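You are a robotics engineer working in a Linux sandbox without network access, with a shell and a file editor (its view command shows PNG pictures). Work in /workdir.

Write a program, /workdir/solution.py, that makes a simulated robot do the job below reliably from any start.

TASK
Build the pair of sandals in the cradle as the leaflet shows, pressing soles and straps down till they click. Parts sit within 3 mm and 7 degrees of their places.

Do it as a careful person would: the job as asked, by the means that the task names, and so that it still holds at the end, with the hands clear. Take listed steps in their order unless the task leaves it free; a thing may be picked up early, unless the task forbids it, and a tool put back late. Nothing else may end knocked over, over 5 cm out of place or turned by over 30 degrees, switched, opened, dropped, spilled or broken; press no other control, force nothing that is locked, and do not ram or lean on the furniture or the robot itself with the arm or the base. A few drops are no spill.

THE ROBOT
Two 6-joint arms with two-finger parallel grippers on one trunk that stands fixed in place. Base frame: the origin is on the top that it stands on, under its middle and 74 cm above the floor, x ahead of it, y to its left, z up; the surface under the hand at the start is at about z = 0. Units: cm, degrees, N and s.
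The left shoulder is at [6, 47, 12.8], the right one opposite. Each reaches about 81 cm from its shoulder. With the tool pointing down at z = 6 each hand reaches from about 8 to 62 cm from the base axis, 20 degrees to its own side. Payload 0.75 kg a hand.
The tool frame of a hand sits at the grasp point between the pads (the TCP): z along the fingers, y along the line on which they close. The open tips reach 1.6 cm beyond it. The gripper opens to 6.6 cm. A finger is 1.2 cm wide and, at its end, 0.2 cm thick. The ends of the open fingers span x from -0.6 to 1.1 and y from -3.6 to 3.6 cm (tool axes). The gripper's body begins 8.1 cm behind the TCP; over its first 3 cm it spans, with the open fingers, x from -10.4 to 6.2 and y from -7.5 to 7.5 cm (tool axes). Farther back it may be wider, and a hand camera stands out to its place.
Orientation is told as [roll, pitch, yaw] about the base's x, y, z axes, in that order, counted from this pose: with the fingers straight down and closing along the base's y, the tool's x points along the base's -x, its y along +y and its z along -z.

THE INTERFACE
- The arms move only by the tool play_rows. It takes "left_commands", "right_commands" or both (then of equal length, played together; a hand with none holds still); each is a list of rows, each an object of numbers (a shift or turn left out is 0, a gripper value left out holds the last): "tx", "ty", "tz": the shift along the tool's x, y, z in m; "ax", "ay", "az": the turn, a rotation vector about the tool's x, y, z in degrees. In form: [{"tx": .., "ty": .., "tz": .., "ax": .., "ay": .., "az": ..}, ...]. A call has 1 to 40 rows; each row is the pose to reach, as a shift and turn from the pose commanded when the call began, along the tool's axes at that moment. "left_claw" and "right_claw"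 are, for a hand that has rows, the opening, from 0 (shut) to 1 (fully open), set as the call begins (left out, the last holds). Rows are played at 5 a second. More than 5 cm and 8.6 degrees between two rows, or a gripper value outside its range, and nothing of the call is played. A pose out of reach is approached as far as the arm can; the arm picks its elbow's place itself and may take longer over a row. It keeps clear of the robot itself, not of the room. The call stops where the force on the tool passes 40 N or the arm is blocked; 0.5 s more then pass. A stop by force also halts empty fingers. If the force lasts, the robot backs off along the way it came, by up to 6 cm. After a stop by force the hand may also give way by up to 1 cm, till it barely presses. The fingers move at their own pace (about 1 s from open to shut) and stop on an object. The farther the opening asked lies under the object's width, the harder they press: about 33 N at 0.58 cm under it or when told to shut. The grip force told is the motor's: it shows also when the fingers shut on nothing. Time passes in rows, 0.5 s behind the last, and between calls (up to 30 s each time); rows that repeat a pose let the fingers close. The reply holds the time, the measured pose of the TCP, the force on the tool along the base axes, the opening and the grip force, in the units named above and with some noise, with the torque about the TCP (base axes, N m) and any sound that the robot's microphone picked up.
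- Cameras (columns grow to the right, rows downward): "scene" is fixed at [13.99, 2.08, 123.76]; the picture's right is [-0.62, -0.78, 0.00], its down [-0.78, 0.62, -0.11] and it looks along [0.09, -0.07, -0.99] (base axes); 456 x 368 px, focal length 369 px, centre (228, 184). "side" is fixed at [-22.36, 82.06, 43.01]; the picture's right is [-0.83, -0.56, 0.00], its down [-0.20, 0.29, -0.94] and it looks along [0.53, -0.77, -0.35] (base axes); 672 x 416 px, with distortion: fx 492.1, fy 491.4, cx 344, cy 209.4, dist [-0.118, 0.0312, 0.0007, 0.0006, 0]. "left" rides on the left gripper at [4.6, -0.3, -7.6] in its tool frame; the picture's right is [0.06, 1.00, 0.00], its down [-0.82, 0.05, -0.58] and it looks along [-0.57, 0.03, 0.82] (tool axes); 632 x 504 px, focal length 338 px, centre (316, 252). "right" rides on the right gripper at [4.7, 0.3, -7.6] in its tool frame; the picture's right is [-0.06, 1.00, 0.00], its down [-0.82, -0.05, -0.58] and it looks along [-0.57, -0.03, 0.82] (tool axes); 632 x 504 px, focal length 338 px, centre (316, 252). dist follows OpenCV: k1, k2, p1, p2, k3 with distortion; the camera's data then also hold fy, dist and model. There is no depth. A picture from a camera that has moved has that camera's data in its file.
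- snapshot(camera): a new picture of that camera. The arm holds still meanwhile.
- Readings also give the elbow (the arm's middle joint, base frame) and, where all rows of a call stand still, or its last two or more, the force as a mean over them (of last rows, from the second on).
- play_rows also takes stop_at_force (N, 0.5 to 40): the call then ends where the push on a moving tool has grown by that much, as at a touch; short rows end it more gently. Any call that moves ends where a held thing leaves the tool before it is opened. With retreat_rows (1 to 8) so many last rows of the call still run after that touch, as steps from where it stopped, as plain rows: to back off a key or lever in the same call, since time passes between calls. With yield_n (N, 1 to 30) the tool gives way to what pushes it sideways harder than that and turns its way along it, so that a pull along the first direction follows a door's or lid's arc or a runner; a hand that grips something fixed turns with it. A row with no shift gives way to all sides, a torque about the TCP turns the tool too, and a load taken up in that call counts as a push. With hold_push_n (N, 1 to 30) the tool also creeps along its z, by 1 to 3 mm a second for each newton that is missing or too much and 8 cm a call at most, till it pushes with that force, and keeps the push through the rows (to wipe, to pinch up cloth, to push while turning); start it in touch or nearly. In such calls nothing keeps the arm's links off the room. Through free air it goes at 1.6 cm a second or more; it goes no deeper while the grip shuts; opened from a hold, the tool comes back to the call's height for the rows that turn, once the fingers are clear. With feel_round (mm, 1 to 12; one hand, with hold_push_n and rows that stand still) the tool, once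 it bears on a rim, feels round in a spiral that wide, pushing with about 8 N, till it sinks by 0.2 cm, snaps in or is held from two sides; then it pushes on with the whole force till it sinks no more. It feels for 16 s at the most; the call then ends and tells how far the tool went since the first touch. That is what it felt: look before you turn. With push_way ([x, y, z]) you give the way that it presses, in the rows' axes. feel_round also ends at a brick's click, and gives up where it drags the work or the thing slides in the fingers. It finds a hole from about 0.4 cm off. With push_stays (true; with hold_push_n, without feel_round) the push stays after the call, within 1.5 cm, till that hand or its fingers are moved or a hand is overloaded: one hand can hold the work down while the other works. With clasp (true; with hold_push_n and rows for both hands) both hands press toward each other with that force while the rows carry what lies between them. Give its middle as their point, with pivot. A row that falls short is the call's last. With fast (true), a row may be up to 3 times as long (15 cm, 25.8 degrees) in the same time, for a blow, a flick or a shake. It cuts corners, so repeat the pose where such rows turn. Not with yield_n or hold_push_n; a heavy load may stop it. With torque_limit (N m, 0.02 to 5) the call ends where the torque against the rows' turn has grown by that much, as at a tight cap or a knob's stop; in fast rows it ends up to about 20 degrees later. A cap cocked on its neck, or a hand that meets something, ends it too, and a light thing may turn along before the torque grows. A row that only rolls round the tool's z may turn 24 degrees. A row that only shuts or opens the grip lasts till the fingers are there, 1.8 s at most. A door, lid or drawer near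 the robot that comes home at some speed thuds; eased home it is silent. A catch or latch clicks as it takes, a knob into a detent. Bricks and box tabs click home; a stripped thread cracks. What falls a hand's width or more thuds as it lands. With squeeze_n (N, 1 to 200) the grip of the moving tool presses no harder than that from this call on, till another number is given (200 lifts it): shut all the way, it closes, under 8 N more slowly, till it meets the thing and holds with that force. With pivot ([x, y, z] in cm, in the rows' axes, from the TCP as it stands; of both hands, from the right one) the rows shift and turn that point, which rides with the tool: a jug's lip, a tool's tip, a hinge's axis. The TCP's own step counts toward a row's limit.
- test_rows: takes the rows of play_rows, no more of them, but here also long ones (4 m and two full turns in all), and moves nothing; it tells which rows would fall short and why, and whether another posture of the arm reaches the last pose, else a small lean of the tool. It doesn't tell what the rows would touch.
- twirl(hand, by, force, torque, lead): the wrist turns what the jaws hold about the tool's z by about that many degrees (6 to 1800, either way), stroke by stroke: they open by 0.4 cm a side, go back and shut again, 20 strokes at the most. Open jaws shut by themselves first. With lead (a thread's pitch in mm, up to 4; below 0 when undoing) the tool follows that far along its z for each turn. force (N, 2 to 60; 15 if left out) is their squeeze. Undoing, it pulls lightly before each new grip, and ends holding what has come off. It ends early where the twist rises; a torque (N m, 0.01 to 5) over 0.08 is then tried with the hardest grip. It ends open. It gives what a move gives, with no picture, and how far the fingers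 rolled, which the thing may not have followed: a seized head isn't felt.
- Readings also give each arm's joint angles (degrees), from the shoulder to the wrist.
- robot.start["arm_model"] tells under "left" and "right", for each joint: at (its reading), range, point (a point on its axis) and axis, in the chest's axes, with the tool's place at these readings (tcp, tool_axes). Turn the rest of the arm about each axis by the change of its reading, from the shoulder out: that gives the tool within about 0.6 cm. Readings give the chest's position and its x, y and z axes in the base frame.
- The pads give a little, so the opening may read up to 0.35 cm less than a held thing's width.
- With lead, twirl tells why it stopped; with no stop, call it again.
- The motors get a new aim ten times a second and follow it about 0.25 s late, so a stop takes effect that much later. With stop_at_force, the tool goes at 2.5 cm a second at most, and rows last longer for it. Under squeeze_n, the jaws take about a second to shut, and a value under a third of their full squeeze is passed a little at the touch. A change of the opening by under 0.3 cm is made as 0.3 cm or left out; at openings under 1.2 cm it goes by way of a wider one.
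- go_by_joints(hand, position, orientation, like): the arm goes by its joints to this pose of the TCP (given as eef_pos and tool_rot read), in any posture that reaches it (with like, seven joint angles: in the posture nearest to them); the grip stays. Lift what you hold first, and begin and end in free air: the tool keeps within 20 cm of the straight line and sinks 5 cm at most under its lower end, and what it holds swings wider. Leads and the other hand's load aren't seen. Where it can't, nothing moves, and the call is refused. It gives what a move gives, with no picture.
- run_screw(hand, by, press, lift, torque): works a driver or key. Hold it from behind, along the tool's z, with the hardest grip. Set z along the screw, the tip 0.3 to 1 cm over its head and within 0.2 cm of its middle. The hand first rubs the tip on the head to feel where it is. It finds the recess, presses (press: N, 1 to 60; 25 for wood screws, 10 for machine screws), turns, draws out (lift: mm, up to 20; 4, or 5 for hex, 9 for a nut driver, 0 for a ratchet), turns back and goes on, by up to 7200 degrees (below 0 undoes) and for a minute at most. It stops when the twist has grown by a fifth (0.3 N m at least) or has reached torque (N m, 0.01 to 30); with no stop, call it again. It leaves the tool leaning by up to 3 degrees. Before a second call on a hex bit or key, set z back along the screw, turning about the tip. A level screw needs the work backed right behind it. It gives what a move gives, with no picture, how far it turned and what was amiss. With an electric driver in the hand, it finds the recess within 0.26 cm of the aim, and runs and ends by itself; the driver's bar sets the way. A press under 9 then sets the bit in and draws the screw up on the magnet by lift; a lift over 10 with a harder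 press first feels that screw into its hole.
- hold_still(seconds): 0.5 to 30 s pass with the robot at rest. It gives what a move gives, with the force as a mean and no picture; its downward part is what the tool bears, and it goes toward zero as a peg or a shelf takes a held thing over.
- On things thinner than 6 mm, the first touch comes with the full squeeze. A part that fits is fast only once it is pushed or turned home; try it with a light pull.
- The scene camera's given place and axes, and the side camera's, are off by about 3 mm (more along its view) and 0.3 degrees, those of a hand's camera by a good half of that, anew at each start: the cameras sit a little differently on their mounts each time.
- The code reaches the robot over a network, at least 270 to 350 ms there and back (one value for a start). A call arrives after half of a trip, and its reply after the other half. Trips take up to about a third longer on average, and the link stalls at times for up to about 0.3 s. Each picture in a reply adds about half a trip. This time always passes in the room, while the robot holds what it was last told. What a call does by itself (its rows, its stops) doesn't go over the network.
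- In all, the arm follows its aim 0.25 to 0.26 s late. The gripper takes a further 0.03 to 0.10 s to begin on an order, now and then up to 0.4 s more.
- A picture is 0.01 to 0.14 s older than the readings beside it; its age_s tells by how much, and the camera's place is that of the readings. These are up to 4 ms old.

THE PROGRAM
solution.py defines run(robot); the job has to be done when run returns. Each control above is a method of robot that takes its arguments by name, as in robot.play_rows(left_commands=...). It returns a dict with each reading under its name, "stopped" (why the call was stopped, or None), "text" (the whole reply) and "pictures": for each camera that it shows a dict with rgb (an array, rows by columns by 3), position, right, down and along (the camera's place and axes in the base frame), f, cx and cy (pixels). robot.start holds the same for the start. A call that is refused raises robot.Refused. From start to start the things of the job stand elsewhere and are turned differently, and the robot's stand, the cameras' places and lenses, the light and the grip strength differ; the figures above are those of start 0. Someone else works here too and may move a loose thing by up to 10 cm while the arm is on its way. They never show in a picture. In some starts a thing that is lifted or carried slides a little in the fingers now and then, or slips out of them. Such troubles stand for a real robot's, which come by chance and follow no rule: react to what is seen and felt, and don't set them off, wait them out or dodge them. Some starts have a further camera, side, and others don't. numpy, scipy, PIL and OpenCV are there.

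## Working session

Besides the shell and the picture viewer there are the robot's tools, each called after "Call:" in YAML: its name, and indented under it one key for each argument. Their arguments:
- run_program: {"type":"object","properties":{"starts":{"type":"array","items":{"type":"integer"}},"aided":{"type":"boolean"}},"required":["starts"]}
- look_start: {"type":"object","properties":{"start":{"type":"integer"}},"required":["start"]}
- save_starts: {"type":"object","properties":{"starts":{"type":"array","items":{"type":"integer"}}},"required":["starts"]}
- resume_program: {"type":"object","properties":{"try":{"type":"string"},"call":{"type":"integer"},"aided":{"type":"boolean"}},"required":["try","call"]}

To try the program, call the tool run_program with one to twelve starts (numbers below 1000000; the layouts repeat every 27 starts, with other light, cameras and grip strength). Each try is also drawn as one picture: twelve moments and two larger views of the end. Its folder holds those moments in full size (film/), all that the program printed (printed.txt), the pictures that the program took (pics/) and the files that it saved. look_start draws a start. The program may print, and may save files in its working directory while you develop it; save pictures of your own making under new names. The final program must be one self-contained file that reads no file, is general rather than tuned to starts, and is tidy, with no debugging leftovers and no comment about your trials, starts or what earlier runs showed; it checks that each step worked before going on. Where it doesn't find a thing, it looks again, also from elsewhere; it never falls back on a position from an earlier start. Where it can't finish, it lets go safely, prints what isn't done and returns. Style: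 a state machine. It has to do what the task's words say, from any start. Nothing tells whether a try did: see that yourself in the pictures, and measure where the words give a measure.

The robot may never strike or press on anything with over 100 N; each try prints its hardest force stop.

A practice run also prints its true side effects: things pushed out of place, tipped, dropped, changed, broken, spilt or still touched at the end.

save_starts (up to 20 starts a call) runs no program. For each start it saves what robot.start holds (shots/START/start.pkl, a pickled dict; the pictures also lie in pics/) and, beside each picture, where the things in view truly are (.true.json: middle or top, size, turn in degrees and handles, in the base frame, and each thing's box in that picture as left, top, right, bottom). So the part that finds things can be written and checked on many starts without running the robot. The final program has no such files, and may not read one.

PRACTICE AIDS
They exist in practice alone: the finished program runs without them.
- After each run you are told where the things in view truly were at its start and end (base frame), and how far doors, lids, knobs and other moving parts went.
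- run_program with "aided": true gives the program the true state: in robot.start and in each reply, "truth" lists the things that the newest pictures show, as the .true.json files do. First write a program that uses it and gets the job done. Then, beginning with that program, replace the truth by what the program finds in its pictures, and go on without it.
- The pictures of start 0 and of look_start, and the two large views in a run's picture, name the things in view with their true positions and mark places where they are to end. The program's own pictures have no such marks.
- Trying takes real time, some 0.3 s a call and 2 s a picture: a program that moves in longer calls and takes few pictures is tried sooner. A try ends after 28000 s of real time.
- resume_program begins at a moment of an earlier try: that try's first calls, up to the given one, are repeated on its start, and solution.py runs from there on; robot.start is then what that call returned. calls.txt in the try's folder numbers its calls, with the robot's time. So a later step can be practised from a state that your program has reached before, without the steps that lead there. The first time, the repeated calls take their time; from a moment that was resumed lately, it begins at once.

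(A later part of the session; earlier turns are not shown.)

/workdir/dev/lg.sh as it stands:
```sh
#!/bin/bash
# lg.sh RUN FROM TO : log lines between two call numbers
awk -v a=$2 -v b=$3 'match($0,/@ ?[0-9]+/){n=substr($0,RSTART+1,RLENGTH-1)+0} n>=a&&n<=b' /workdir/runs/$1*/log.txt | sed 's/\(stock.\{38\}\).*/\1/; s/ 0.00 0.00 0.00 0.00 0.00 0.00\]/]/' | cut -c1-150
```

Call:
run_program:
  starts: [74,76,78,80,82,84,73,75,77,79]
  aided: true

```text
start 74: the program ran to its end; ended at 2145 s after 1079 calls; force stops 0; side effects: none; picture: runs/030_start74/film.png
truly, at the start (base frame, cm): left outsole middle [46.2, 42.7, 0.8], turned 171.0 degrees; heel cushion middle [58.6, 25.5, 0.8], turned -17.0 degrees; right outsole middle [28.6, -25.8, 0.8], turned 175.0 degrees; heel cushion middle [12.4, -34.5, 0.8], turned 173.0 degrees; left cork midsole middle [23.1, 12.5, 0.9], turned 135.0 degrees; left footbed middle [27.5, 27.1, 0.4], turned 7.0 degrees; heel strap middle [21.8, 39.4, 0.9], turned 11.0 degrees; ankle strap middle [54.2, 17.3, 0.8], turned -160.0 degrees; middle strap middle [36.8, 10.0, 0.8], turned 168.0 degrees; toe strap middle [28.1, 31.1, 1.2], turned 89.0 degrees; right cork midsole middle [30.7, -35.7, 0.9], turned 0.0 degrees; right footbed middle [30.5, -46.1, 0.4], turned -5.0 degrees; heel strap middle [47.6, -13.0, 0.9], turned -145.0 degrees; ankle strap middle [47.6, -6.5, 0.8], turned 16.0 degrees; middle strap middle [16.3, -58.5, 0.8], turned 159.0 degrees; toe strap middle [24.7, -59.9, 0.8], turned 33.0 degrees
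truly, at the end (base frame, cm): left outsole middle [32.3, -2.5, 2.0], turned 0.0 degrees; heel cushion middle [26.0, -2.5, 3.4], turned -156.0 degrees; right outsole middle [32.1, -13.5, 2.0], turned 0.0 degrees; heel cushion middle [25.9, -13.5, 3.4], turned 9.0 degrees; left cork midsole middle [32.3, -2.5, 3.0], turned 0.0 degrees; left footbed middle [32.3, -2.5, 3.9], turned 0.0 degrees; heel strap middle [26.4, -2.4, 5.1], turned 0.0 degrees; ankle strap middle [31.6, -2.3, 5.4], turned 179.0 degrees; middle strap middle [34.5, -2.3, 4.9], turned -180.0 degrees; toe strap middle [37.4, -2.6, 4.5], turned -180.0 degrees; right cork midsole middle [32.1, -13.5, 3.0], turned 0.0 degrees; right footbed middle [32.1, -13.5, 3.9], turned 0.0 degrees; heel strap middle [26.3, -13.6, 5.1], turned 0.0 degrees; ankle strap middle [31.5, -13.7, 5.4], turned 180.0 degrees; middle strap middle [34.4, -13.7, 4.9], turned -180.0 degrees; toe strap middle [37.3, -13.4, 4.5], turned -179.0 degrees
Both sandals are built.
calls 1079 moves 33 troubles 13 1903s

start 76: the program ran to its end; ended at 1672 s after 857 calls; force stops 0; side effects: none; picture: runs/030_start76/film.png
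truly, at the start (base frame, cm): left outsole middle [30.7, 14.7, 0.8], turned 0.0 degrees; heel cushion middle [39.8, 23.2, 0.8], turned 0.0 degrees; right outsole middle [48.0, -3.9, 0.8], turned 88.0 degrees; heel cushion middle [42.8, -52.5, 0.8], turned 176.0 degrees; left cork midsole middle [20.5, 23.3, 0.9], turned 2.0 degrees; left footbed middle [31.4, 33.6, 0.4], turned 7.0 degrees; heel strap middle [32.2, 47.0, 0.9], turned -81.0 degrees; ankle strap middle [43.2, 45.9, 0.8], turned 107.0 degrees; middle strap middle [26.8, 34.7, 1.5], turned 120.0 degrees; toe strap middle [15.6, 31.6, 0.8], turned 90.0 degrees; right cork midsole middle [31.2, -24.8, 0.9], turned 7.0 degrees; right footbed middle [31.1, -37.7, 0.4], turned 1.0 degrees; heel strap middle [33.3, -45.8, 0.9], turned -141.0 degrees; ankle strap middle [19.9, -37.5, 1.1], turned -176.0 degrees; middle strap middle [42.5, -58.6, 0.8], turned 130.0 degrees; toe strap middle [34.5, -55.8, 0.8], turned -71.0 degrees
truly, at the end (base frame, cm): left outsole middle [32.2, 2.5, 2.0], turned 0.0 degrees; heel cushion middle [25.9, 2.6, 3.4], turned -169.0 degrees; right outsole middle [32.3, -8.6, 2.0], turned 0.0 degrees; heel cushion middle [26.0, -8.7, 3.4], turned 32.0 degrees; left cork midsole middle [32.2, 2.5, 3.0], turned 0.0 degrees; left footbed middle [32.2, 2.5, 3.9], turned 0.0 degrees; heel strap middle [26.3, 2.7, 5.1], turned 1.0 degrees; ankle strap middle [31.5, 2.7, 5.4], turned 180.0 degrees; middle strap middle [34.4, 2.7, 4.9], turned 180.0 degrees; toe strap middle [37.3, 2.4, 4.5], turned 180.0 degrees; right cork midsole middle [32.3, -8.6, 3.0], turned 1.0 degrees; right footbed middle [32.3, -8.6, 3.9], turned 1.0 degrees; heel strap middle [26.4, -8.8, 5.1], turned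 1.0 degrees; ankle strap middle [31.6, -8.8, 5.4], turned -179.0 degrees; middle strap middle [34.5, -8.8, 4.9], turned -179.0 degrees; toe strap middle [37.4, -8.4, 4.5], turned -179.0 degrees
Both sandals are built.
calls 857 moves 24 troubles 10 1517s

start 78: the program ran to its end; ended at 1852 s after 918 calls; force stops 0; side effects: none; picture: runs/030_start78/film.png
truly, at the start (base frame, cm): left outsole middle [28.9, 13.0, 0.8], turned 0.0 degrees; heel cushion middle [18.7, 53.1, 0.8], turned -87.0 degrees; right outsole middle [25.2, -20.9, 0.8], turned -3.0 degrees; heel cushion middle [42.1, -18.3, 0.8], turned 16.0 degrees; left cork midsole middle [26.1, 23.8, 0.9], turned -8.0 degrees; left footbed middle [30.0, 39.0, 0.4], turned 32.0 degrees; heel strap middle [58.2, 43.8, 0.9], turned 176.0 degrees; ankle strap middle [40.8, 38.8, 0.8], turned -100.0 degrees; middle strap middle [43.4, 6.3, 2.4], turned 24.0 degrees; toe strap middle [39.5, 27.4, 0.8], turned -176.0 degrees; right cork midsole middle [30.7, -30.7, 0.9], turned 0.0 degrees; right footbed middle [24.8, -40.7, 0.4], turned 3.0 degrees; heel strap middle [32.6, -55.1, 0.9], turned 39.0 degrees; ankle strap middle [15.7, -30.1, 0.8], turned -161.0 degrees; middle strap middle [29.3, -40.6, 1.5], turned -127.0 degrees; toe strap middle [21.6, -48.5, 0.8], turned -105.0 degrees
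truly, at the end (base frame, cm): left outsole middle [32.2, 2.6, 2.0], turned 0.0 degrees; heel cushion middle [26.0, 2.6, 3.4], turned -124.0 degrees; right outsole middle [32.2, -8.5, 2.0], turned 0.0 degrees; heel cushion middle [26.0, -8.6, 3.4], turned -67.0 degrees; left cork midsole middle [32.2, 2.6, 3.0], turned 0.0 degrees; left footbed middle [32.2, 2.6, 3.9], turned -1.0 degrees; heel strap middle [26.4, 2.8, 5.1], turned 0.0 degrees; ankle strap middle [31.6, 2.8, 5.4], turned 179.0 degrees; middle strap middle [34.5, 2.8, 4.9], turned 179.0 degrees; toe strap middle [37.4, 2.5, 4.5], turned -180.0 degrees; right cork midsole middle [32.2, -8.5, 3.0], turned 0.0 degrees; right footbed middle [32.2, -8.5, 3.9], turned 0.0 degrees; heel strap middle [26.4, -8.6, 5.1], turned 0.0 degrees; ankle strap middle [31.5, -8.7, 5.4], turned 179.0 degrees; middle strap middle [34.5, -8.7, 4.9], turned 180.0 degrees; toe strap middle [37.4, -8.4, 4.5], turned -180.0 degrees
Both sandals are built.
calls 918 moves 25 troubles 10 1703s

start 80: the program ran to its end; ended at 2020 s after 1002 calls; force stops 0; side effects: none; picture: runs/030_start80/film.png
truly, at the start (base frame, cm): left outsole middle [21.6, 14.0, 0.8], turned 4.0 degrees; heel cushion middle [14.0, 34.4, 0.8], turned 160.0 degrees; right outsole middle [21.1, -19.8, 0.8], turned -18.0 degrees; heel cushion middle [27.5, -55.6, 0.8], turned -1.0 degrees; left cork midsole middle [16.4, 25.4, 0.9], turned -1.0 degrees; left footbed middle [34.4, 35.6, 0.4], turned 1.0 degrees; heel strap middle [38.4, 46.8, 0.9], turned -135.0 degrees; ankle strap middle [56.3, 37.3, 0.8], turned -116.0 degrees; middle strap middle [42.7, 18.7, 0.8], turned -74.0 degrees; toe strap middle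 [35.4, 35.2, 1.5], turned -141.0 degrees; right cork midsole middle [27.6, -31.4, 0.9], turned 5.0 degrees; right footbed middle [31.5, -43.6, 0.4], turned -6.0 degrees; heel strap middle [42.8, -57.3, 0.9], turned 75.0 degrees; ankle strap middle [46.8, 5.2, 0.8], turned -118.0 degrees; middle strap middle [47.6, -12.3, 0.8], turned 138.0 degrees; toe strap middle [63.4, -39.1, 0.8], turned -117.0 degrees
truly, at the end (base frame, cm): left outsole middle [32.2, 2.6, 2.0], turned 0.0 degrees; heel cushion middle [26.0, 2.7, 3.4], turned 18.0 degrees; right outsole middle [32.1, -8.5, 2.0], turned 0.0 degrees; heel cushion middle [25.9, -8.6, 3.4], turned -137.0 degrees; left cork midsole middle [32.2, 2.6, 3.0], turned 0.0 degrees; left footbed middle [32.2, 2.6, 3.9], turned -1.0 degrees; heel strap middle [26.4, 2.8, 5.1], turned 0.0 degrees; ankle strap middle [31.5, 2.8, 5.4], turned 179.0 degrees; middle strap middle [34.5, 2.8, 4.9], turned 179.0 degrees; toe strap middle [37.4, 2.5, 4.5], turned 180.0 degrees; right cork midsole middle [32.1, -8.5, 3.0], turned 0.0 degrees; right footbed middle [32.1, -8.5, 3.9], turned 0.0 degrees; heel strap middle [26.3, -8.7, 5.1], turned 0.0 degrees; ankle strap middle [31.5, -8.7, 5.4], turned 180.0 degrees; middle strap middle [34.4, -8.7, 4.9], turned -180.0 degrees; toe strap middle [37.3, -8.4, 4.5], turned -179.0 degrees
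Both sandals are built.
calls 1002 moves 28 troubles 9 1894s

start 82: the program ran to its end; ended at 2026 s after 998 calls; force stops 0; side effects: none; picture: runs/030_start82/film.png
truly, at the start (base frame, cm): left outsole middle [28.9, 14.8, 0.8], turned -5.0 degrees; heel cushion middle [50.4, 35.3, 0.8], turned -11.0 degrees; right outsole middle [29.1, -20.4, 0.8], turned -2.0 degrees; heel cushion middle [46.7, -52.1, 0.8], turned -86.0 degrees; left cork midsole middle [25.6, 24.6, 0.9], turned 3.0 degrees; left footbed middle [26.3, 36.8, 0.4], turned -4.0 degrees; heel strap middle [53.5, 27.5, 0.9], turned -123.0 degrees; ankle strap middle [60.2, 34.9, 0.8], turned 133.0 degrees; middle strap middle [45.5, 5.0, 0.8], turned 48.0 degrees; toe strap middle [29.5, 50.6, 0.8], turned 64.0 degrees; right cork midsole middle [30.7, -30.7, 0.9], turned 0.0 degrees; right footbed middle [24.6, -41.3, 0.4], turned -12.0 degrees; heel strap middle [45.0, -59.2, 0.9], turned 161.0 degrees; ankle strap middle [25.7, -39.5, 1.6], turned 77.0 degrees; middle strap middle [59.3, -37.7, 0.8], turned -137.0 degrees; toe strap middle [23.9, -52.4, 0.8], turned 8.0 degrees
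truly, at the end (base frame, cm): left outsole middle [32.2, 2.6, 2.0], turned 0.0 degrees; heel cushion middle [26.0, 2.7, 3.4], turned 77.0 degrees; right outsole middle [32.3, -8.6, 2.0], turned 0.0 degrees; heel cushion middle [26.0, -8.7, 3.4], turned 123.0 degrees; left cork midsole middle [32.2, 2.6, 3.0], turned 0.0 degrees; left footbed middle [32.2, 2.6, 3.9], turned 0.0 degrees; heel strap middle [26.4, 2.7, 5.1], turned 1.0 degrees; ankle strap middle [31.5, 2.8, 5.4], turned -180.0 degrees; middle strap middle [34.5, 2.8, 4.9], turned 179.0 degrees; toe strap middle [37.4, 2.5, 4.5], turned 179.0 degrees; right cork midsole middle [32.3, -8.6, 3.0], turned 0.0 degrees; right footbed middle [32.3, -8.6, 3.9], turned 0.0 degrees; heel strap middle [26.4, -8.7, 5.1], turned 0.0 degrees; ankle strap middle [31.6, -8.8, 5.4], turned -180.0 degrees; middle strap middle [34.5, -8.8, 4.9], turned 180.0 degrees; toe strap middle [37.4, -8.5, 4.5], turned -180.0 degrees
Both sandals are built.
calls 998 moves 31 troubles 12 1880s

start 84: the program ran to its end; ended at 1554 s after 789 calls; force stops 0; side effects: none; picture: runs/030_start84/film.png
truly, at the start (base frame, cm): left outsole middle [22.2, 12.9, 0.8], turned 5.0 degrees; heel cushion middle [20.2, 49.0, 0.8], turned -8.0 degrees; right outsole middle [46.1, -6.4, 0.8], turned -89.0 degrees; heel cushion middle [41.6, -58.5, 0.8], turned 58.0 degrees; left cork midsole middle [28.7, 22.8, 0.9], turned -4.0 degrees; left footbed middle [30.7, 34.6, 0.4], turned 0.0 degrees; heel strap middle [42.9, 33.4, 1.6], turned -173.0 degrees; ankle strap middle [26.1, 32.0, 1.4], turned -90.0 degrees; middle strap middle [40.1, 12.8, 2.4], turned 170.0 degrees; toe strap middle [55.0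, 28.4, 0.8], turned -42.0 degrees; right cork midsole middle [28.4, -22.4, 0.9], turned 5.0 degrees; right footbed middle [29.6, -38.6, 0.4], turned 7.0 degrees; heel strap middle [56.8, -30.2, 0.9], turned -84.0 degrees; ankle strap middle [38.4, -51.3, 0.8], turned 131.0 degrees; middle strap middle [50.5, -45.3, 2.4], turned 11.0 degrees; toe strap middle [22.3, -43.4, 1.2], turned -118.0 degrees
truly, at the end (base frame, cm): left outsole middle [32.3, 2.6, 2.0], turned 0.0 degrees; heel cushion middle [26.0, 2.7, 3.4], turned -57.0 degrees; right outsole middle [32.2, -8.5, 2.0], turned 0.0 degrees; heel cushion middle [25.9, -8.5, 3.4], turned -116.0 degrees; left cork midsole middle [32.3, 2.6, 3.0], turned 0.0 degrees; left footbed middle [32.3, 2.6, 3.9], turned 0.0 degrees; heel strap middle [26.4, 2.8, 5.1], turned 0.0 degrees; ankle strap middle [31.6, 2.8, 5.4], turned 179.0 degrees; middle strap middle [34.5, 2.8, 4.9], turned 0.0 degrees; toe strap middle [37.4, 2.5, 4.5], turned 179.0 degrees; right cork midsole middle [32.2, -8.5, 3.0], turned 0.0 degrees; right footbed middle [32.2, -8.5, 3.9], turned 0.0 degrees; heel strap middle [26.4, -8.6, 5.1], turned 0.0 degrees; ankle strap middle [31.5, -8.7, 5.4], turned 180.0 degrees; middle strap middle [34.4, -8.7, 4.9], turned 0.0 degrees; toe strap middle [37.4, -8.4, 4.5], turned 180.0 degrees
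Both sandals are built.
calls 789 moves 26 troubles 11 1413s

start 73: the program ran to its end; ended at 1961 s after 968 calls; force stops 0; side effects: none; picture: runs/030_start73/film.png
truly, at the start (base frame, cm): left outsole middle [31.2, 13.1, 0.8], turned -7.0 degrees; heel cushion middle [21.0, 47.0, 0.8], turned -169.0 degrees; right outsole middle [30.7, -20.8, 0.8], turned 0.0 degrees; heel cushion middle [40.0, -50.4, 0.8], turned -5.0 degrees; left cork midsole middle [23.6, 24.5, 0.9], turned -3.0 degrees; left footbed middle [27.6, 37.1, 0.4], turned 26.0 degrees; heel strap middle [43.3, 41.7, 0.9], turned 93.0 degrees; ankle strap middle [65.3, 28.4, 0.8], turned -63.0 degrees; middle strap middle [48.2, 1.7, 0.8], turned -89.0 degrees; toe strap middle [33.8, 40.9, 1.3], turned 11.0 degrees; right cork midsole middle [19.4, -30.6, 0.9], turned -1.0 degrees; right footbed middle [24.5, -42.9, 0.4], turned -10.0 degrees; heel strap middle [24.1, -56.0, 0.9], turned 152.0 degrees; ankle strap middle [39.2, -31.5, 0.8], turned -89.0 degrees; middle strap middle [25.6, -43.3, 1.5], turned 169.0 degrees; toe strap middle [58.0, -37.0, 0.8], turned -113.0 degrees
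truly, at the end (base frame, cm): heel cushion middle [26.0, 2.6, 3.4], turned 176.0 degrees; right outsole middle [32.2, -8.5, 2.0], turned 0.0 degrees; heel cushion middle [25.9, -8.6, 3.4], turned -55.0 degrees; left cork midsole middle [32.2, 2.6, 3.0], turned 0.0 degrees; left footbed middle [32.2, 2.6, 3.9], turned 0.0 degrees; heel strap middle [26.4, 2.7, 5.1], turned 1.0 degrees; ankle strap middle [31.5, 2.8, 5.4], turned 180.0 degrees; middle strap middle [34.5, 2.7, 4.9], turned 180.0 degrees; toe strap middle [37.4, 2.4, 4.5], turned 180.0 degrees; right cork midsole middle [32.2, -8.5, 3.0], turned 0.0 degrees; right footbed middle [32.2, -8.5, 3.9], turned 0.0 degrees; heel strap middle [26.3, -8.7, 5.1], turned 0.0 degrees; ankle strap middle [31.5, -8.7, 5.4], turned -180.0 degrees; middle strap middle [34.4, -8.7, 4.9], turned -180.0 degrees; toe strap middle [37.4, -8.4, 4.5], turned -180.0 degrees; rubber heel tip middle [23.9, 75.5, 0.4], turned -99.0 degrees
Both sandals are built.
calls 968 moves 36 troubles 12 1754s

start 75: the program ran to its end; ended at 1440 s after 718 calls; force stops 0; side effects: none; picture: runs/030_start75/film.png
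truly, at the start (base frame, cm): left outsole middle [30.7, 14.7, 0.8], turned 0.0 degrees; heel cushion middle [32.8, 50.7, 0.8], turned -88.0 degrees; right outsole middle [29.5, -18.8, 0.8], turned 173.0 degrees; heel cushion middle [53.3, -45.4, 0.8], turned 10.0 degrees; left cork midsole middle [24.4, 24.2, 0.9], turned -5.0 degrees; left footbed middle [25.1, 35.0, 0.4], turned 12.0 degrees; heel strap middle [43.0, 14.3, 0.9], turned 86.0 degrees; ankle strap middle [60.3, 36.3, 0.8], turned 20.0 degrees; middle strap middle [17.2, 7.9, 0.8], turned -156.0 degrees; toe strap middle [53.4, 34.3, 0.8], turned -156.0 degrees; right cork midsole middle [28.9, -30.2, 0.9], turned -5.0 degrees; right footbed middle [30.8, -40.7, 0.4], turned -2.0 degrees; heel strap middle [33.0, -56.7, 0.9], turned -28.0 degrees; ankle strap middle [36.1, -48.4, 0.8], turned 132.0 degrees; middle strap middle [29.2, -44.3, 1.2], turned -127.0 degrees; toe strap middle [43.3, -24.6, 0.8], turned 30.0 degrees
truly, at the end (base frame, cm): left outsole middle [32.3, 2.5, 2.0], turned 0.0 degrees; heel cushion middle [26.0, 2.5, 3.4], turned 84.0 degrees; right outsole middle [32.3, -8.5, 2.0], turned 0.0 degrees; heel cushion middle [26.0, -8.6, 3.4], turned -124.0 degrees; left cork midsole middle [32.3, 2.5, 3.0], turned 0.0 degrees; left footbed middle [32.3, 2.5, 3.9], turned 0.0 degrees; heel strap middle [26.4, 2.6, 5.1], turned 0.0 degrees; ankle strap middle [31.6, 2.7, 5.4], turned -180.0 degrees; middle strap middle [34.5, 2.7, 4.9], turned -180.0 degrees; toe strap middle [37.4, 2.4, 4.5], turned -180.0 degrees; right cork midsole middle [32.3, -8.5, 3.0], turned 0.0 degrees; right footbed middle [32.3, -8.5, 3.9], turned 0.0 degrees; heel strap middle [26.4, -8.6,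 5.1], turned -1.0 degrees; ankle strap middle [31.6, -8.7, 5.4], turned 180.0 degrees; middle strap middle [34.5, -8.7, 4.9], turned 180.0 degrees; toe strap middle [37.4, -8.4, 4.5], turned 180.0 degrees
Both sandals are built.
calls 718 moves 22 troubles 0 1390s

start 77: the program ran to its end; ended at 1584 s after 794 calls; force stops 0; side effects: none; picture: runs/030_start77/film.png
truly, at the start (base frame, cm): left outsole middle [27.8, 14.6, 0.8], turned 9.0 degrees; heel cushion middle [63.1, 29.0, 0.8], turned 38.0 degrees; right outsole middle [28.2, -21.0, 0.8], turned -7.0 degrees; heel cushion middle [39.7, -30.2, 0.8], turned 143.0 degrees; left cork midsole middle [30.7, 24.6, 0.9], turned 0.0 degrees; left footbed middle [27.0, 38.7, 0.4], turned -14.0 degrees; heel strap middle [56.8, 41.9, 0.9], turned -160.0 degrees; ankle strap middle [30.6, 40.8, 1.2], turned 108.0 degrees; middle strap middle [21.1, 37.6, 1.2], turned -154.0 degrees; toe strap middle [52.8, 32.1, 0.8], turned 25.0 degrees; right cork midsole middle [16.2, -30.9, 0.9], turned 1.0 degrees; right footbed middle [25.0, -44.2, 0.4], turned 15.0 degrees; heel strap middle [37.6, -42.6, 0.9], turned -15.0 degrees; ankle strap middle [58.3, -40.3, 0.8], turned 22.0 degrees; middle strap middle [57.6, -26.1, 0.8], turned 43.0 degrees; toe strap middle [22.5, -43.7, 1.4], turned 146.0 degrees
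truly, at the end (base frame, cm): left outsole middle [32.1, 2.6, 2.0], turned 1.0 degrees; heel cushion middle [25.9, 2.6, 3.4], turned -151.0 degrees; right outsole middle [32.3, -8.6, 2.0], turned 0.0 degrees; heel cushion middle [26.0, -8.7, 3.4], turned 78.0 degrees; left cork midsole middle [32.1, 2.6, 3.0], turned 0.0 degrees; left footbed middle [32.1, 2.6, 3.9], turned 0.0 degrees; heel strap middle [26.3, 2.7, 5.1], turned 1.0 degrees; ankle strap middle [31.5, 2.8, 5.4], turned -180.0 degrees; middle strap middle [34.4, 2.8, 4.9], turned -180.0 degrees; toe strap middle [37.3, 2.5, 4.5], turned -180.0 degrees; right cork midsole middle [32.3, -8.6, 3.0], turned 0.0 degrees; right footbed middle [32.3, -8.6, 3.9], turned 1.0 degrees; heel strap middle [26.4, -8.8, 5.1], turned 0.0 degrees; ankle strap middle [31.6, -8.8, 5.4], turned 180.0 degrees; middle strap middle [34.5, -8.8, 4.9], turned -179.0 degrees; toe strap middle [37.4, -8.4, 4.5], turned -179.0 degrees
Both sandals are built.
calls 794 moves 30 troubles 4 1538s

start 79: the program ran to its end; ended at 1741 s after 920 calls; force stops 0; side effects: none; picture: runs/030_start79/film.png
truly, at the start (base frame, cm): left outsole middle [22.9, 13.7, 0.8], turned 18.0 degrees; heel cushion middle [23.6, 45.1, 0.8], turned -86.0 degrees; right outsole middle [26.0, -20.0, 0.8], turned -17.0 degrees; heel cushion middle [57.9, -47.9, 0.8], turned 21.0 degrees; left cork midsole middle [30.7, 24.6, 0.9], turned 0.0 degrees; left footbed middle [32.9, 35.9, 0.4], turned 14.0 degrees; heel strap middle [58.8, 23.0, 0.9], turned -176.0 degrees; ankle strap middle [37.6, 16.1, 0.8], turned -3.0 degrees; middle strap middle [25.6, 38.2, 1.2], turned 111.0 degrees; toe strap middle [59.0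, 28.7, 0.8], turned -61.0 degrees; right cork midsole middle [29.2, -31.5, 0.9], turned 5.0 degrees; right footbed middle [27.7, -45.3, 0.4], turned 24.0 degrees; heel strap middle [53.7, -29.3, 0.9], turned -80.0 degrees; ankle strap middle [59.8, -38.9, 0.8], turned -48.0 degrees; middle strap middle [42.4, -55.5, 0.8], turned 42.0 degrees; toe strap middle [42.2, -27.2, 0.8], turned 39.0 degrees
truly, at the end (base frame, cm): left outsole middle [32.2, 2.6, 2.0], turned 0.0 degrees; heel cushion middle [25.9, 2.7, 3.4], turned 146.0 degrees; right outsole middle [32.1, -8.6, 2.0], turned 0.0 degrees; heel cushion middle [25.8, -8.6, 3.4], turned -124.0 degrees; left cork midsole middle [32.2, 2.6, 3.0], turned 0.0 degrees; left footbed middle [32.2, 2.6, 3.9], turned 0.0 degrees; heel strap middle [26.3, 2.7, 5.1], turned 0.0 degrees; ankle strap middle [31.5, 2.8, 5.4], turned 179.0 degrees; middle strap middle [34.4, 2.8, 4.9], turned 179.0 degrees; toe strap middle [37.3, 2.5, 4.5], turned -180.0 degrees; right cork midsole middle [32.1, -8.6, 3.0], turned 0.0 degrees; right footbed middle [32.1, -8.6, 3.9], turned 0.0 degrees; heel strap middle [26.3, -8.7, 5.1], turned 0.0 degrees; ankle strap middle [31.5, -8.8, 5.4], turned -180.0 degrees; middle strap middle [34.4, -8.7, 4.9], turned -180.0 degrees; toe strap middle [37.3, -8.4, 4.5], turned -180.0 degrees
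Both sandals are built.
calls 920 moves 29 troubles 6 1586s
```

```bash
cd /workdir; cat solution.py; diff -rq src /tmp/src_before_c6 | grep -v pycache; grep -h -E "TROUBLE" runs/030_*/log.txt | sed 's/TROUBLE [0-9]* //' | cut -c1-100 | sort | uniq -c | sort -rn; grep -l EXC runs/030_*/log.txt; python3 dev/sm.py 030 | awk '{s=$0; if (match(s,/\+[0-9]+/) && substr(s,RSTART+1,RLENGTH-1)+0>85 && s!~/^outsole/ || s~/^==/) print substr(s,1,420)}'
```

```text
import sys,os; sys.path.insert(0,'/workdir/dev')
import devrun
from devrun import run
devrun.G.stop=lambda j,name: len(j.troubles)>24
n=int(os.getcwd().split('start')[-1])
devrun.G.drop={'heel strap':0.45} if n%2 else {k.name:0.4 for k in devrun.KINDS[:4]}; devrun.G.most=5
Files src/e_room.py and /tmp/src_before_c6/e_room.py differ
Files src/g_bench.py and /tmp/src_before_c6/g_bench.py differ
Files src/i_job.py and /tmp/src_before_c6/i_job.py differ
     35 carry held thing left the tool (injected)
     10 weigh_up the outsole isn't in the fingers
      8 weigh_up the footbed isn't in the fingers
      8 weigh_up the cork midsole isn't in the fingers
      7 weigh_up the heel strap isn't in the fingers
      5 weigh_up the heel cushion isn't in the fingers
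      4 approach the middle strap isn't where it was
      2 take the cork midsole isn't where it was
      2 approach the heel strap isn't where it was
      1 take the heel cushion isn't where it was
      1 take stopped in row 5 (left hand): the held thing left the tool; the commanded pose is now the measu
      1 take stopped in row 4 (left hand): the held thing left the tool; the commanded pose is now the measu
      1 carry stopped in row 6 (right hand): the held thing left the tool; the commanded pose is now the mea
      1 aim stopped in row 4 (left hand): the held thing left the tool; the commanded pose is now the measur
== 030_start73
heel strap -1    @815 +136 go(l c0.8 w4.3 b-8) !!693 carry held thing left tool (injected) !!696 weigh_up heel strap isn't in fingers aside:hee(r c3.5 w0.3 b-45) !!722 carry held thing left tool (injected) !!725 weigh_up heel strap isn't in fingers go(r c0.5 w4.3 b-8) !!749 carry held thing left tool (injected) !!752 weigh_up heel strap isn't in fingers aside:hee(r c6.5 w4.3 b-135) go(r c0.4 w4.3 b-8) go(r c0.5 w4.3 
heel strap 1     @966 +151 go(l c0.5 w4.3 b-8) !!830 carry held thing left tool (injected) !!833 weigh_up heel strap isn't in fingers aside:hee(l c14.5 w4.3 b150) aside:hee(l c9.4 w4.3 b-135) !!874 carry held thing left tool (injected) !!877 weigh_up heel strap isn't in fingers aside:hee(l c15.6 w1.3 b180) aside:hee(l c9.4 w4.3 b-135) go(l c0.4 w4.3 b-8) !!928 approach heel strap isn't where it was go(l c0.5 w4.3 b-8
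== 030_start74
footbed 1        @605 +245 aside:toe(l c1.9 w0.3 b102) unseen ->aside unseen go(l c2.0 w4.9 b0) !!405 carry held thing left tool (injected) !!408 weigh_up footbed isn't in fingers go(r c6.4 w4.9 b28) !!439 weigh_up footbed isn't in fingers go(l c6.7 w3.5 b-14) !!459 take stopped in row 4 (left hand): held thing left t go(l c6.8 w4.9 b-14) !!489 carry held thing left tool (injected) !!492 weigh_up footbed isn't in fin
heel strap 1     @1077 +106 aside:hee(l c2.5 w4.3 b-75) go(l c0.5 w4.3 b-8) ins27 rub1.67 rub1.22 ins18 rub0.79 rub0.26 snap F20
== 030_start75
== 030_start76
== 030_start77
== 030_start78
middle strap 1   @721 +102 go(l c2.3 w5.3 b-12) ins27 rub1.67 rub1.08 ins30 rub1.18 snap F16
== 030_start79
heel strap -1    @918 +146 aside:hee(r c2.5 w4.3 b-60) go(r c0.4 w4.3 b-8) !!808 carry held thing left tool (injected) !!811 weigh_up heel strap isn't in fingers aside:hee(r c5.5 w4.3 b60) go(r c0.5 w4.3 b-8) !!842 approach heel strap isn't where it was go(r c0.5 w4.3 b-8) !!866 carry held thing left tool (injected) !!869 weigh_up heel strap isn't in fingers go(r c0.5 w4.3 b-8) ins15 snap F25
== 030_start80
heel cushion 1   @359 +122 go(r c12.5 w2.3 b0) !!252 carry held thing left tool (injected) !!255 weigh_up heel cushion isn't in fingers aside:hee(r c21.1 w1.6 b90) go(r c13.4 w2.3 b45) !!302 carry held thing left tool (injected) !!305 weigh_up heel cushion isn't in fingers go(l c12.8 w2.3 b14) ins18 rub0.38 rub0.17 
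middle strap 1   @710 +92 aside:mid(l c4.5 w0.3 b90) go(l c2.0 w5.3 b48) !!644 approach middle strap isn't where it was go(l c3.1 w5.3 b48) ins24 rub1.31 rub0.70 rub0.20 snap F15
heel strap 1     @947 +117 go(l c0.5 w4.3 b-8) ins24 rub1.67 rub1.66 ins21 rub1.66 rub1.44 ins18 rub0.77 rub0.44 snap F36
== 030_start82
heel cushion 1   @459 +93 aside:hee(l c21.2 w1.6 b90) go(l c13.4 w2.3 b133) ins3 rub0.51 rub0.13 
middle strap 1   @751 +91 aside:mid(l c4.8 w0.3 b75) go(l c2.0 w5.3 b48) !!684 approach middle strap isn't where it was go(l c3.1 w5.3 b42) ins27 snap F30
== 030_start84
cork midsole -1  @296 +160 go(l c2.3 w5.0 b0) !!149 carry held thing left tool (injected) !!152 weigh_up cork midsole isn't in fingers go(l c2.0 w5.0 b0) !!169 take cork midsole isn't where it was go(l c2.1 w5.0 b-14) !!191 carry held thing left tool (injected) !!194 weigh_up cork midsole isn't in fingers OFF[1.22 6.08 2.23] go(r c2.0 w5.0 b0) !!220 carry held thing left tool (injected) !!223 weigh_up cork midsole is
footbed 1        @489 +104 aside:toe(r c2.0 w0.3 b120) go(r c2.0 w4.9 b0) !!419 carry held thing left tool (injected) !!422 weigh_up footbed isn't in fingers aside:ank(l c1.6 w4.6 b90) go(l c2.0 w4.9 b0) ins6 rub0.09 snap F30
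```

View /workdir/runs/030_start74/film.png

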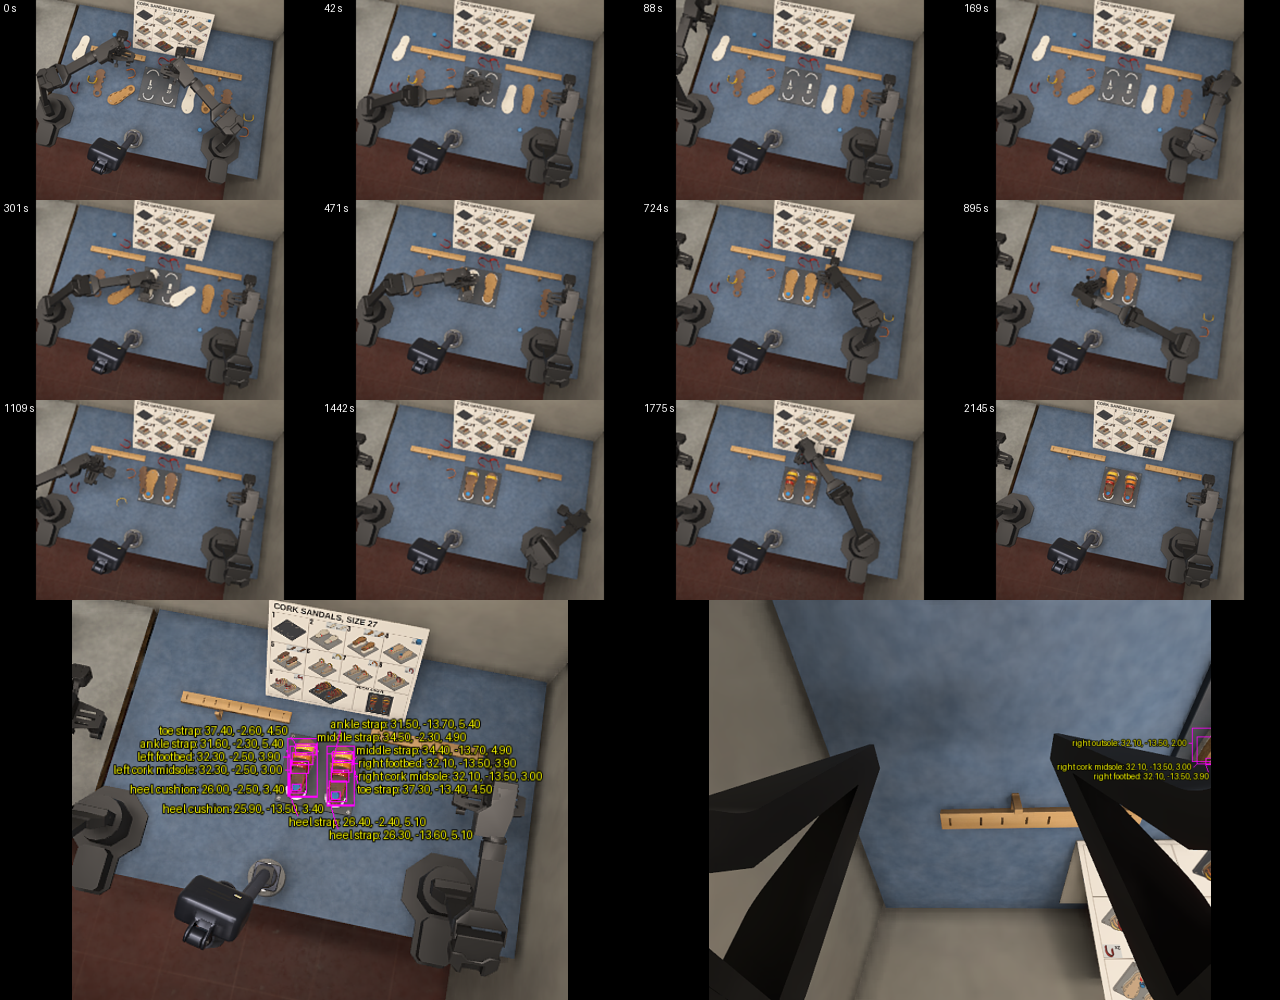

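```bash
cd /workdir; dev/lg.sh 030_start80 845 947; echo; dev/lg.sh 030_start78 632 721
```

```text
  aim @845 1657s
    held 846 [-0.00 -0.00 0.00 -0.04 -0.06 -0.05] [217 190] sq 0.000 op 4.3 truth d=[0.14 -0.33 -0.10] yaw 0.0 tilt 0
    register 846 [-0.00 -0.03 -0.07 0.16 -0.30 0.05 0.06 0.04 -0.44 0.00 0.03 -0.03] [921 777]
    close_in 6 [0.00 0.03 -0.05] rot [0.2 0.1 0.1]
    held 853 [0.01 -0.00 0.00 -0.07 -0.12 0.04] [218 183] sq 0.000 op 4.3 truth d=[0.22 -0.40 -0.15] yaw 0.0 tilt 0
    register 853 [-0.02 -0.03 -0.07 0.08 -0.31 0.04 0.07 0.05 -0.26 0.02 0.03 0.10] [726 593]
    close_in 9 [0.01 0.04 0.02] rot [-0.1 0.2 -0.1]
    held 863 [-0.00 -0.00 -0.00 -0.01 0.04 -0.00] [218 178] sq 0.000 op 4.3 truth d=[0.21 -0.38 -0.07] yaw 0.0 tilt 0
    register 863 [-0.01 -0.03 -0.07 0.06 -0.31 0.03 0.07 0.05 -0.26 0.02 0.04 0.08] [735 608]
    close_in 3 [-0.04 0.03 0.15] rot [0.1 -0.1 -0.1]
    held 867 [0.00 0.00 0.00 0.07 -0.02 -0.03] [218 184] sq 0.000 op 4.3 truth d=[0.24 -0.40 -0.06] yaw 0.0 tilt 1
    register 867 [-0.01 -0.01 -0.10 0.06 -0.34 0.02 0.07 0.05 -0.29 0.02 0.04 0.12] [736 622]
    close_in 6 [0.04 0.07 -0.17] rot [0.1 -0.3 -0.1]
  insert @873 1693s
    sink 874 0.61 went [0.07 -0.06 -0.20] F [2.1, -5.5, 9.7] proud 1.65
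    rub 875 went [0.11 -0.03 0.02] F [4.2, -5.4, 0.9] proud 1.67 op 4.3
    sink 876 0.65 went [-0.00 -0.04 0.00] F [5.6, -6.9, 6.9] proud 1.67
    rub 877 went [0.02 0.01 -0.01] F [5.7, -9.3, 2.4] proud 1.66 op 4.3
  weigh_up @878 1709s
    held 879 [0.00 0.00 -0.00 0.03 0.18 -0.02] [217 190] sq 0.000 op 4.3 truth d=[0.20 -0.34 -0.19] yaw 0.0 tilt 1
  aim @880 1711s
    held 881 [-0.00 -0.00 -0.00 -0.03 0.10 -0.00] [218 189] sq 0.000 op 4.3 truth d=[0.19 -0.41 -0.04] yaw 0.0 tilt 1
    register 881 [-0.01 -0.02 -0.06 0.17 -0.28 0.04 0.06 0.04 -0.44 0.01 0.02 -0.05] [965 806]
    close_in 12 [0.00 0.03 -0.11] rot [0.2 -0.0 -0.2]
    held 894 [0.00 -0.00 0.00 -0.09 -0.08 0.02] [218 184] sq 0.000 op 4.3 truth d=[0.20 -0.38 -0.11] yaw 0.0 tilt 0
    register 894 [-0.01 0.01 -0.08 0.08 -0.31 0.02 0.07 0.05 -0.31 0.01 0.03 0.06] [719 588]
    close_in 3 [-0.06 -0.03 0.13] rot [-0.2 -0.1 -0.0]
    held 898 [-0.00 0.00 0.00 0.04 0.03 -0.03] [218 186] sq 0.000 op 4.3 truth d=[0.23 -0.42 -0.09] yaw 0.0 tilt 1
    register 898 [-0.02 -0.00 -0.08 0.08 -0.33 0.03 0.06 0.05 -0.35 0.02 0.04 0.11] [744 617]
    close_in 3 [0.02 0.07 -0.01] rot [0.0 0.3 -0.1]
    held 902 [-0.00 0.00 -0.01 -0.04 0.16 0.05] [218 183] sq 0.000 op 4.3 truth d=[0.21 -0.43 -0.11] yaw 0.0 tilt 0
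    register 902 [0.01 -0.02 -0.08 0.05 -0.31 0.04 0.06 0.05 -0.32 0.01 0.03 0.03] [728 600]
    close_in 3 [-0.03 0.00 0.04] rot [-0.0 -0.4 -0.3]
  insert @905 1742s
    sink 906 0.82 went [0.12 0.05 -0.43] F [1.5, -3.0, 9.9] proud 1.64
    rub 907 went [0.09 -0.08 0.02] F [6.9, -9.2, 2.9] proud 1.66 op 4.3
    sink 908 0.64 went [-0.01 0.01 0.01] F [5.2, -7.4, 7.0] proud 1.66
    rub 909 went [-0.13 -0.07 -0.22] F [6.3, -10.6, 0.5] proud 1.44 op 4.3
  weigh_up @910 1757s
    held 911 [0.01 0.00 0.00 0.07 -0.14 -0.02] [217 190] sq 0.000 op 4.3 truth d=[0.25 -0.41 -0.10] yaw 0.0 tilt 0
  aim @912 1759s
    held 913 [-0.00 -0.00 -0.00 -0.02 0.04 -0.01] [218 187] sq 0.000 op 4.3 truth d=[0.27 -0.37 -0.06] yaw 0.0 tilt 0
    register 913 [-0.01 0.00 -0.07 0.14 -0.27 0.03 0.06 0.05 -0.43 0.01 0.02 -0.05] [971 820]
    close_in 3 [-0.01 0.08 -0.00] rot [0.2 -0.1 0.0]
    held 917 [-0.00 -0.00 0.00 -0.06 0.04 -0.01] [218 185] sq 0.000 op 4.3 truth d=[0.18 -0.41 -0.11] yaw 0.0 tilt 1
    register 917 [-0.00 -0.01 -0.08 0.06 -0.35 0.03 0.07 0.05 -0.34 0.01 0.04 0.09] [721 597]
    close_in 6 [-0.04 -0.00 -0.07] rot [0.2 0.1 0.2]
    held 924 [0.01 0.00 0.00 0.02 -0.17 0.04] [218 186] sq 0.000 op 4.3 truth d=[0.18 -0.43 -0.07] yaw 0.0 tilt 0
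    register 924 [-0.01 -0.01 -0.10 0.08 -0.32 0.00 0.07 0.04 -0.39 0.02 0.04 0.10] [722 605]
    close_in 9 [-0.12 0.01 -0.01] rot [0.1 -0.1 -0.1]
    held 934 [-0.00 -0.00 0.00 -0.09 -0.01 -0.03] [218 187] sq 0.000 op 4.3 truth d=[0.18 -0.41 -0.05] yaw 0.0 tilt 1
    register 934 [-0.02 -0.01 -0.09 0.11 -0.36 0.02 0.07 0.05 -0.39 0.02 0.04 0.11] [716 601]
  insert @934 1786s
    sink 935 0.75 went [0.06 -0.05 -0.81] F [0.6, -2.9, 2.8] proud 1.20
    sink 936 0.70 went [0.01 -0.01 -0.26] F [2.1, -4.4, 11.6] proud 0.94
    rub 937 went [0.03 -0.02 -0.16] F [2.3, -4.5, -1.2] proud 0.77 op 4.3
    sink 938 0.44 went [-0.01 -0.10 -0.03] F [4.4, -7.7, 1.1] proud 0.74
    rub 939 went [-0.04 0.06 -0.30] F [7.2, -9.7, -0.5] proud 0.44 op 4.3
  push @939 1804s
    bear 941 8 went [-0.06 -0.01 -0.13] [-0.0 -0.0 -0.0] F [2.2, -4.5, 0.5]
    bear 942 8 went [-0.00 0.02 -0.18] [0.0 -0.1 -0.0] F [1.8, -3.1, 4.0]
    bear 943 12 went [-0.00 -0.00 -0.09] [-0.1 -0.0 0.0] F [3.9, -8.4, 16.9]
    heard 944 snap
    bear 944 26 went [-0.01 -0.04 -0.10] [-0.0 0.0 0.0] F [3.3, -7.9, 36.0]
DONE heel strap 1 @ 947
  approach @947 1819s
MOVE heel strap -1 at [42 -58 1] c2.5 right w4.3+1.8 b-75 q [-0 18 108 -32 66 126] > [55 18 108 -29 70 133] ASIDE [34 -24 1]
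    confirm 952 True moved [0.03 0.01 -0.02] 0.4 [169 147] truth d=[-0.39 -0.30 -0.03] yaw 75.0 tilt 45

  weigh_up @634 1263s
    held 635 [-0.02 0.00 -0.04 0.35 -1.97 -0.45] [224 153] sq -0.000 op 5.33 truth d=[0.09 -0.04 0.05] yaw 24.0 tilt 0
  aim @637 1272s
    held 638 [0.03 0.00 0.04 0.17 1.29 0.03] [225 157] sq 0.000 op 5.33 truth d=[0.14 -0.20 0.10] yaw 180.0 tilt 2
    register 638 [-0.02 0.08 -0.02 -0.12 -0.14 -0.04 -0.00 -0.04 -0.08 0.08 0.00 0.03] [908 712]
    close_in 12 [0.03 -0.00 0.08] rot [-0.1 -0.1 -0.1]
    held 651 [0.01 -0.00 0.01 -0.07 0.62 0.02] [225 159] sq 0.000 op 5.33 truth d=[0.04 -0.19 0.02] yaw 180.0 tilt 1
    register 651 [-0.03 0.04 -0.03 -0.06 -0.14 -0.04 0.01 -0.03 -0.16 0.09 -0.01 0.12] [849 645]
    close_in 6 [0.08 0.04 0.04] rot [0.3 -0.1 0.1]
    held 658 [0.00 0.00 -0.00 0.22 0.00 -0.07] [225 157] sq -0.000 op 5.33 truth d=[0.08 -0.20 -0.01] yaw 180.0 tilt 0
    register 658 [-0.00 0.08 -0.04 -0.09 -0.14 -0.05 -0.00 -0.03 -0.17 0.09 -0.01 0.12] [838 651]
    close_in 9 [0.05 -0.08 -0.06] rot [-0.1 0.3 0.3]
    held 668 [0.01 -0.00 -0.01 -0.05 -0.01 0.01] [225 157] sq 0.000 op 5.33 truth d=[0.09 -0.16 -0.02] yaw -180.0 tilt 0
    register 668 [-0.02 0.08 -0.04 -0.05 -0.13 -0.05 0.01 -0.03 -0.16 0.09 -0.01 0.13] [844 640]
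  insert @668 1314s
    sink 669 0.72 went [-0.00 0.06 -0.29] F [5.5, -6.1, 11.6] proud 1.68
    rub 670 went [0.15 -0.07 -0.01] F [9.1, -10.9, 2.7] proud 1.67 op 5.33
    sink 671 0.68 went [-0.04 0.02 -0.05] F [6.1, -8.9, 1.6] proud 1.61
    rub 672 went [-0.15 -0.07 -0.54] F [9.0, -12.8, -0.3] proud 1.08 op 5.33
  weigh_up @673 1331s
    held 674 [-0.01 0.00 0.01 -0.08 0.24 0.04] [223 161] sq 0.000 op 5.33 truth d=[0.05 -0.16 -0.07] yaw 180.0 tilt 1
  aim @675 1333s
    held 676 [0.00 -0.01 -0.01 -0.25 -0.18 0.09] [223 161] sq 0.000 op 5.33 truth d=[0.12 -0.17 0.01] yaw 180.0 tilt 0
    register 676 [-0.01 0.09 -0.04 -0.13 -0.12 0.00 0.02 0.04 0.14 0.07 -0.01 0.03] [877 685]
    close_in 6 [0.06 0.04 -0.05] rot [-0.0 0.1 0.0]
    held 683 [-0.01 0.00 -0.02 0.05 -0.54 -0.00] [225 161] sq -0.000 op 5.33 truth d=[0.09 -0.16 0.02] yaw -180.0 tilt 0
    register 683 [-0.04 0.06 -0.03 -0.05 -0.09 -0.03 0.03 0.06 0.13 0.08 -0.01 0.15] [824 623]
    close_in 3 [-0.03 0.05 -0.12] rot [0.1 -0.2 -0.2]
    held 687 [0.01 -0.00 0.02 -0.09 0.52 0.05] [223 155] sq 0.000 op 5.33 truth d=[0.08 -0.16 0.01] yaw 180.0 tilt 1
    register 687 [-0.03 0.07 -0.05 -0.11 -0.08 -0.04 0.02 0.05 0.08 0.07 -0.02 0.10] [821 643]
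    close_in 12 [0.05 0.02 -0.14] rot [0.2 0.3 -0.0]
    held 700 [0.00 -0.00 -0.00 -0.03 0.03 0.04] [223 151] sq -0.000 op 5.33 truth d=[0.08 -0.19 -0.01] yaw -180.0 tilt 0
    register 700 [-0.03 0.07 -0.05 -0.10 -0.09 -0.05 0.02 0.05 0.07 0.08 -0.01 0.12] [819 629]
    close_in 9 [0.01 0.04 0.04] rot [-0.0 0.0 0.2]
  insert @709 1379s
    sink 710 0.82 went [0.05 0.02 -0.36] F [2.5, -4.2, 11.2] proud 1.72
    rub 711 went [-0.05 -0.17 -0.53] F [9.1, -13.2, 0.1] proud 1.18 op 5.33
    sink 712 0.72 went [-0.03 -0.01 -0.51] F [6.2, -8.2, -0.2] proud 0.67
    sink 713 0.50 went [-0.03 -0.01 -0.44] F [8.5, -10.6, -0.1] proud 0.23
  push @713 1389s
    bear 715 6 went [0.00 0.00 -0.03] [-0.0 -0.0 0.0] F [3.9, -5.5, 1.6]
    bear 716 6 went [0.01 0.02 -0.12] [0.1 -0.0 -0.0] F [-5.3, 7.5, 2.4]
    bear 717 6 went [0.01 -0.02 -0.03] [-0.0 -0.1 -0.1] F [1.9, -3.6, 12.0]
    heard 718 snap
    bear 718 6 went [0.01 -0.03 -0.09] [-0.0 0.0 0.0] F [4.3, -4.7, 16.2]
DONE middle strap 1 @ 721
  approach @721 1403s
MOVE ankle strap 1 at [41 39 1] c2.4 left w4.6+1.8 b54 q [-24 34 90 17 90 30] > [-79 30 94 63 63 -110] 
    confirm 724 True moved [-0.02 -0.01 0.02] 0.1 [181 149] truth d=[0.27 -0.04 0.04] yaw -100.0 tilt 90
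```

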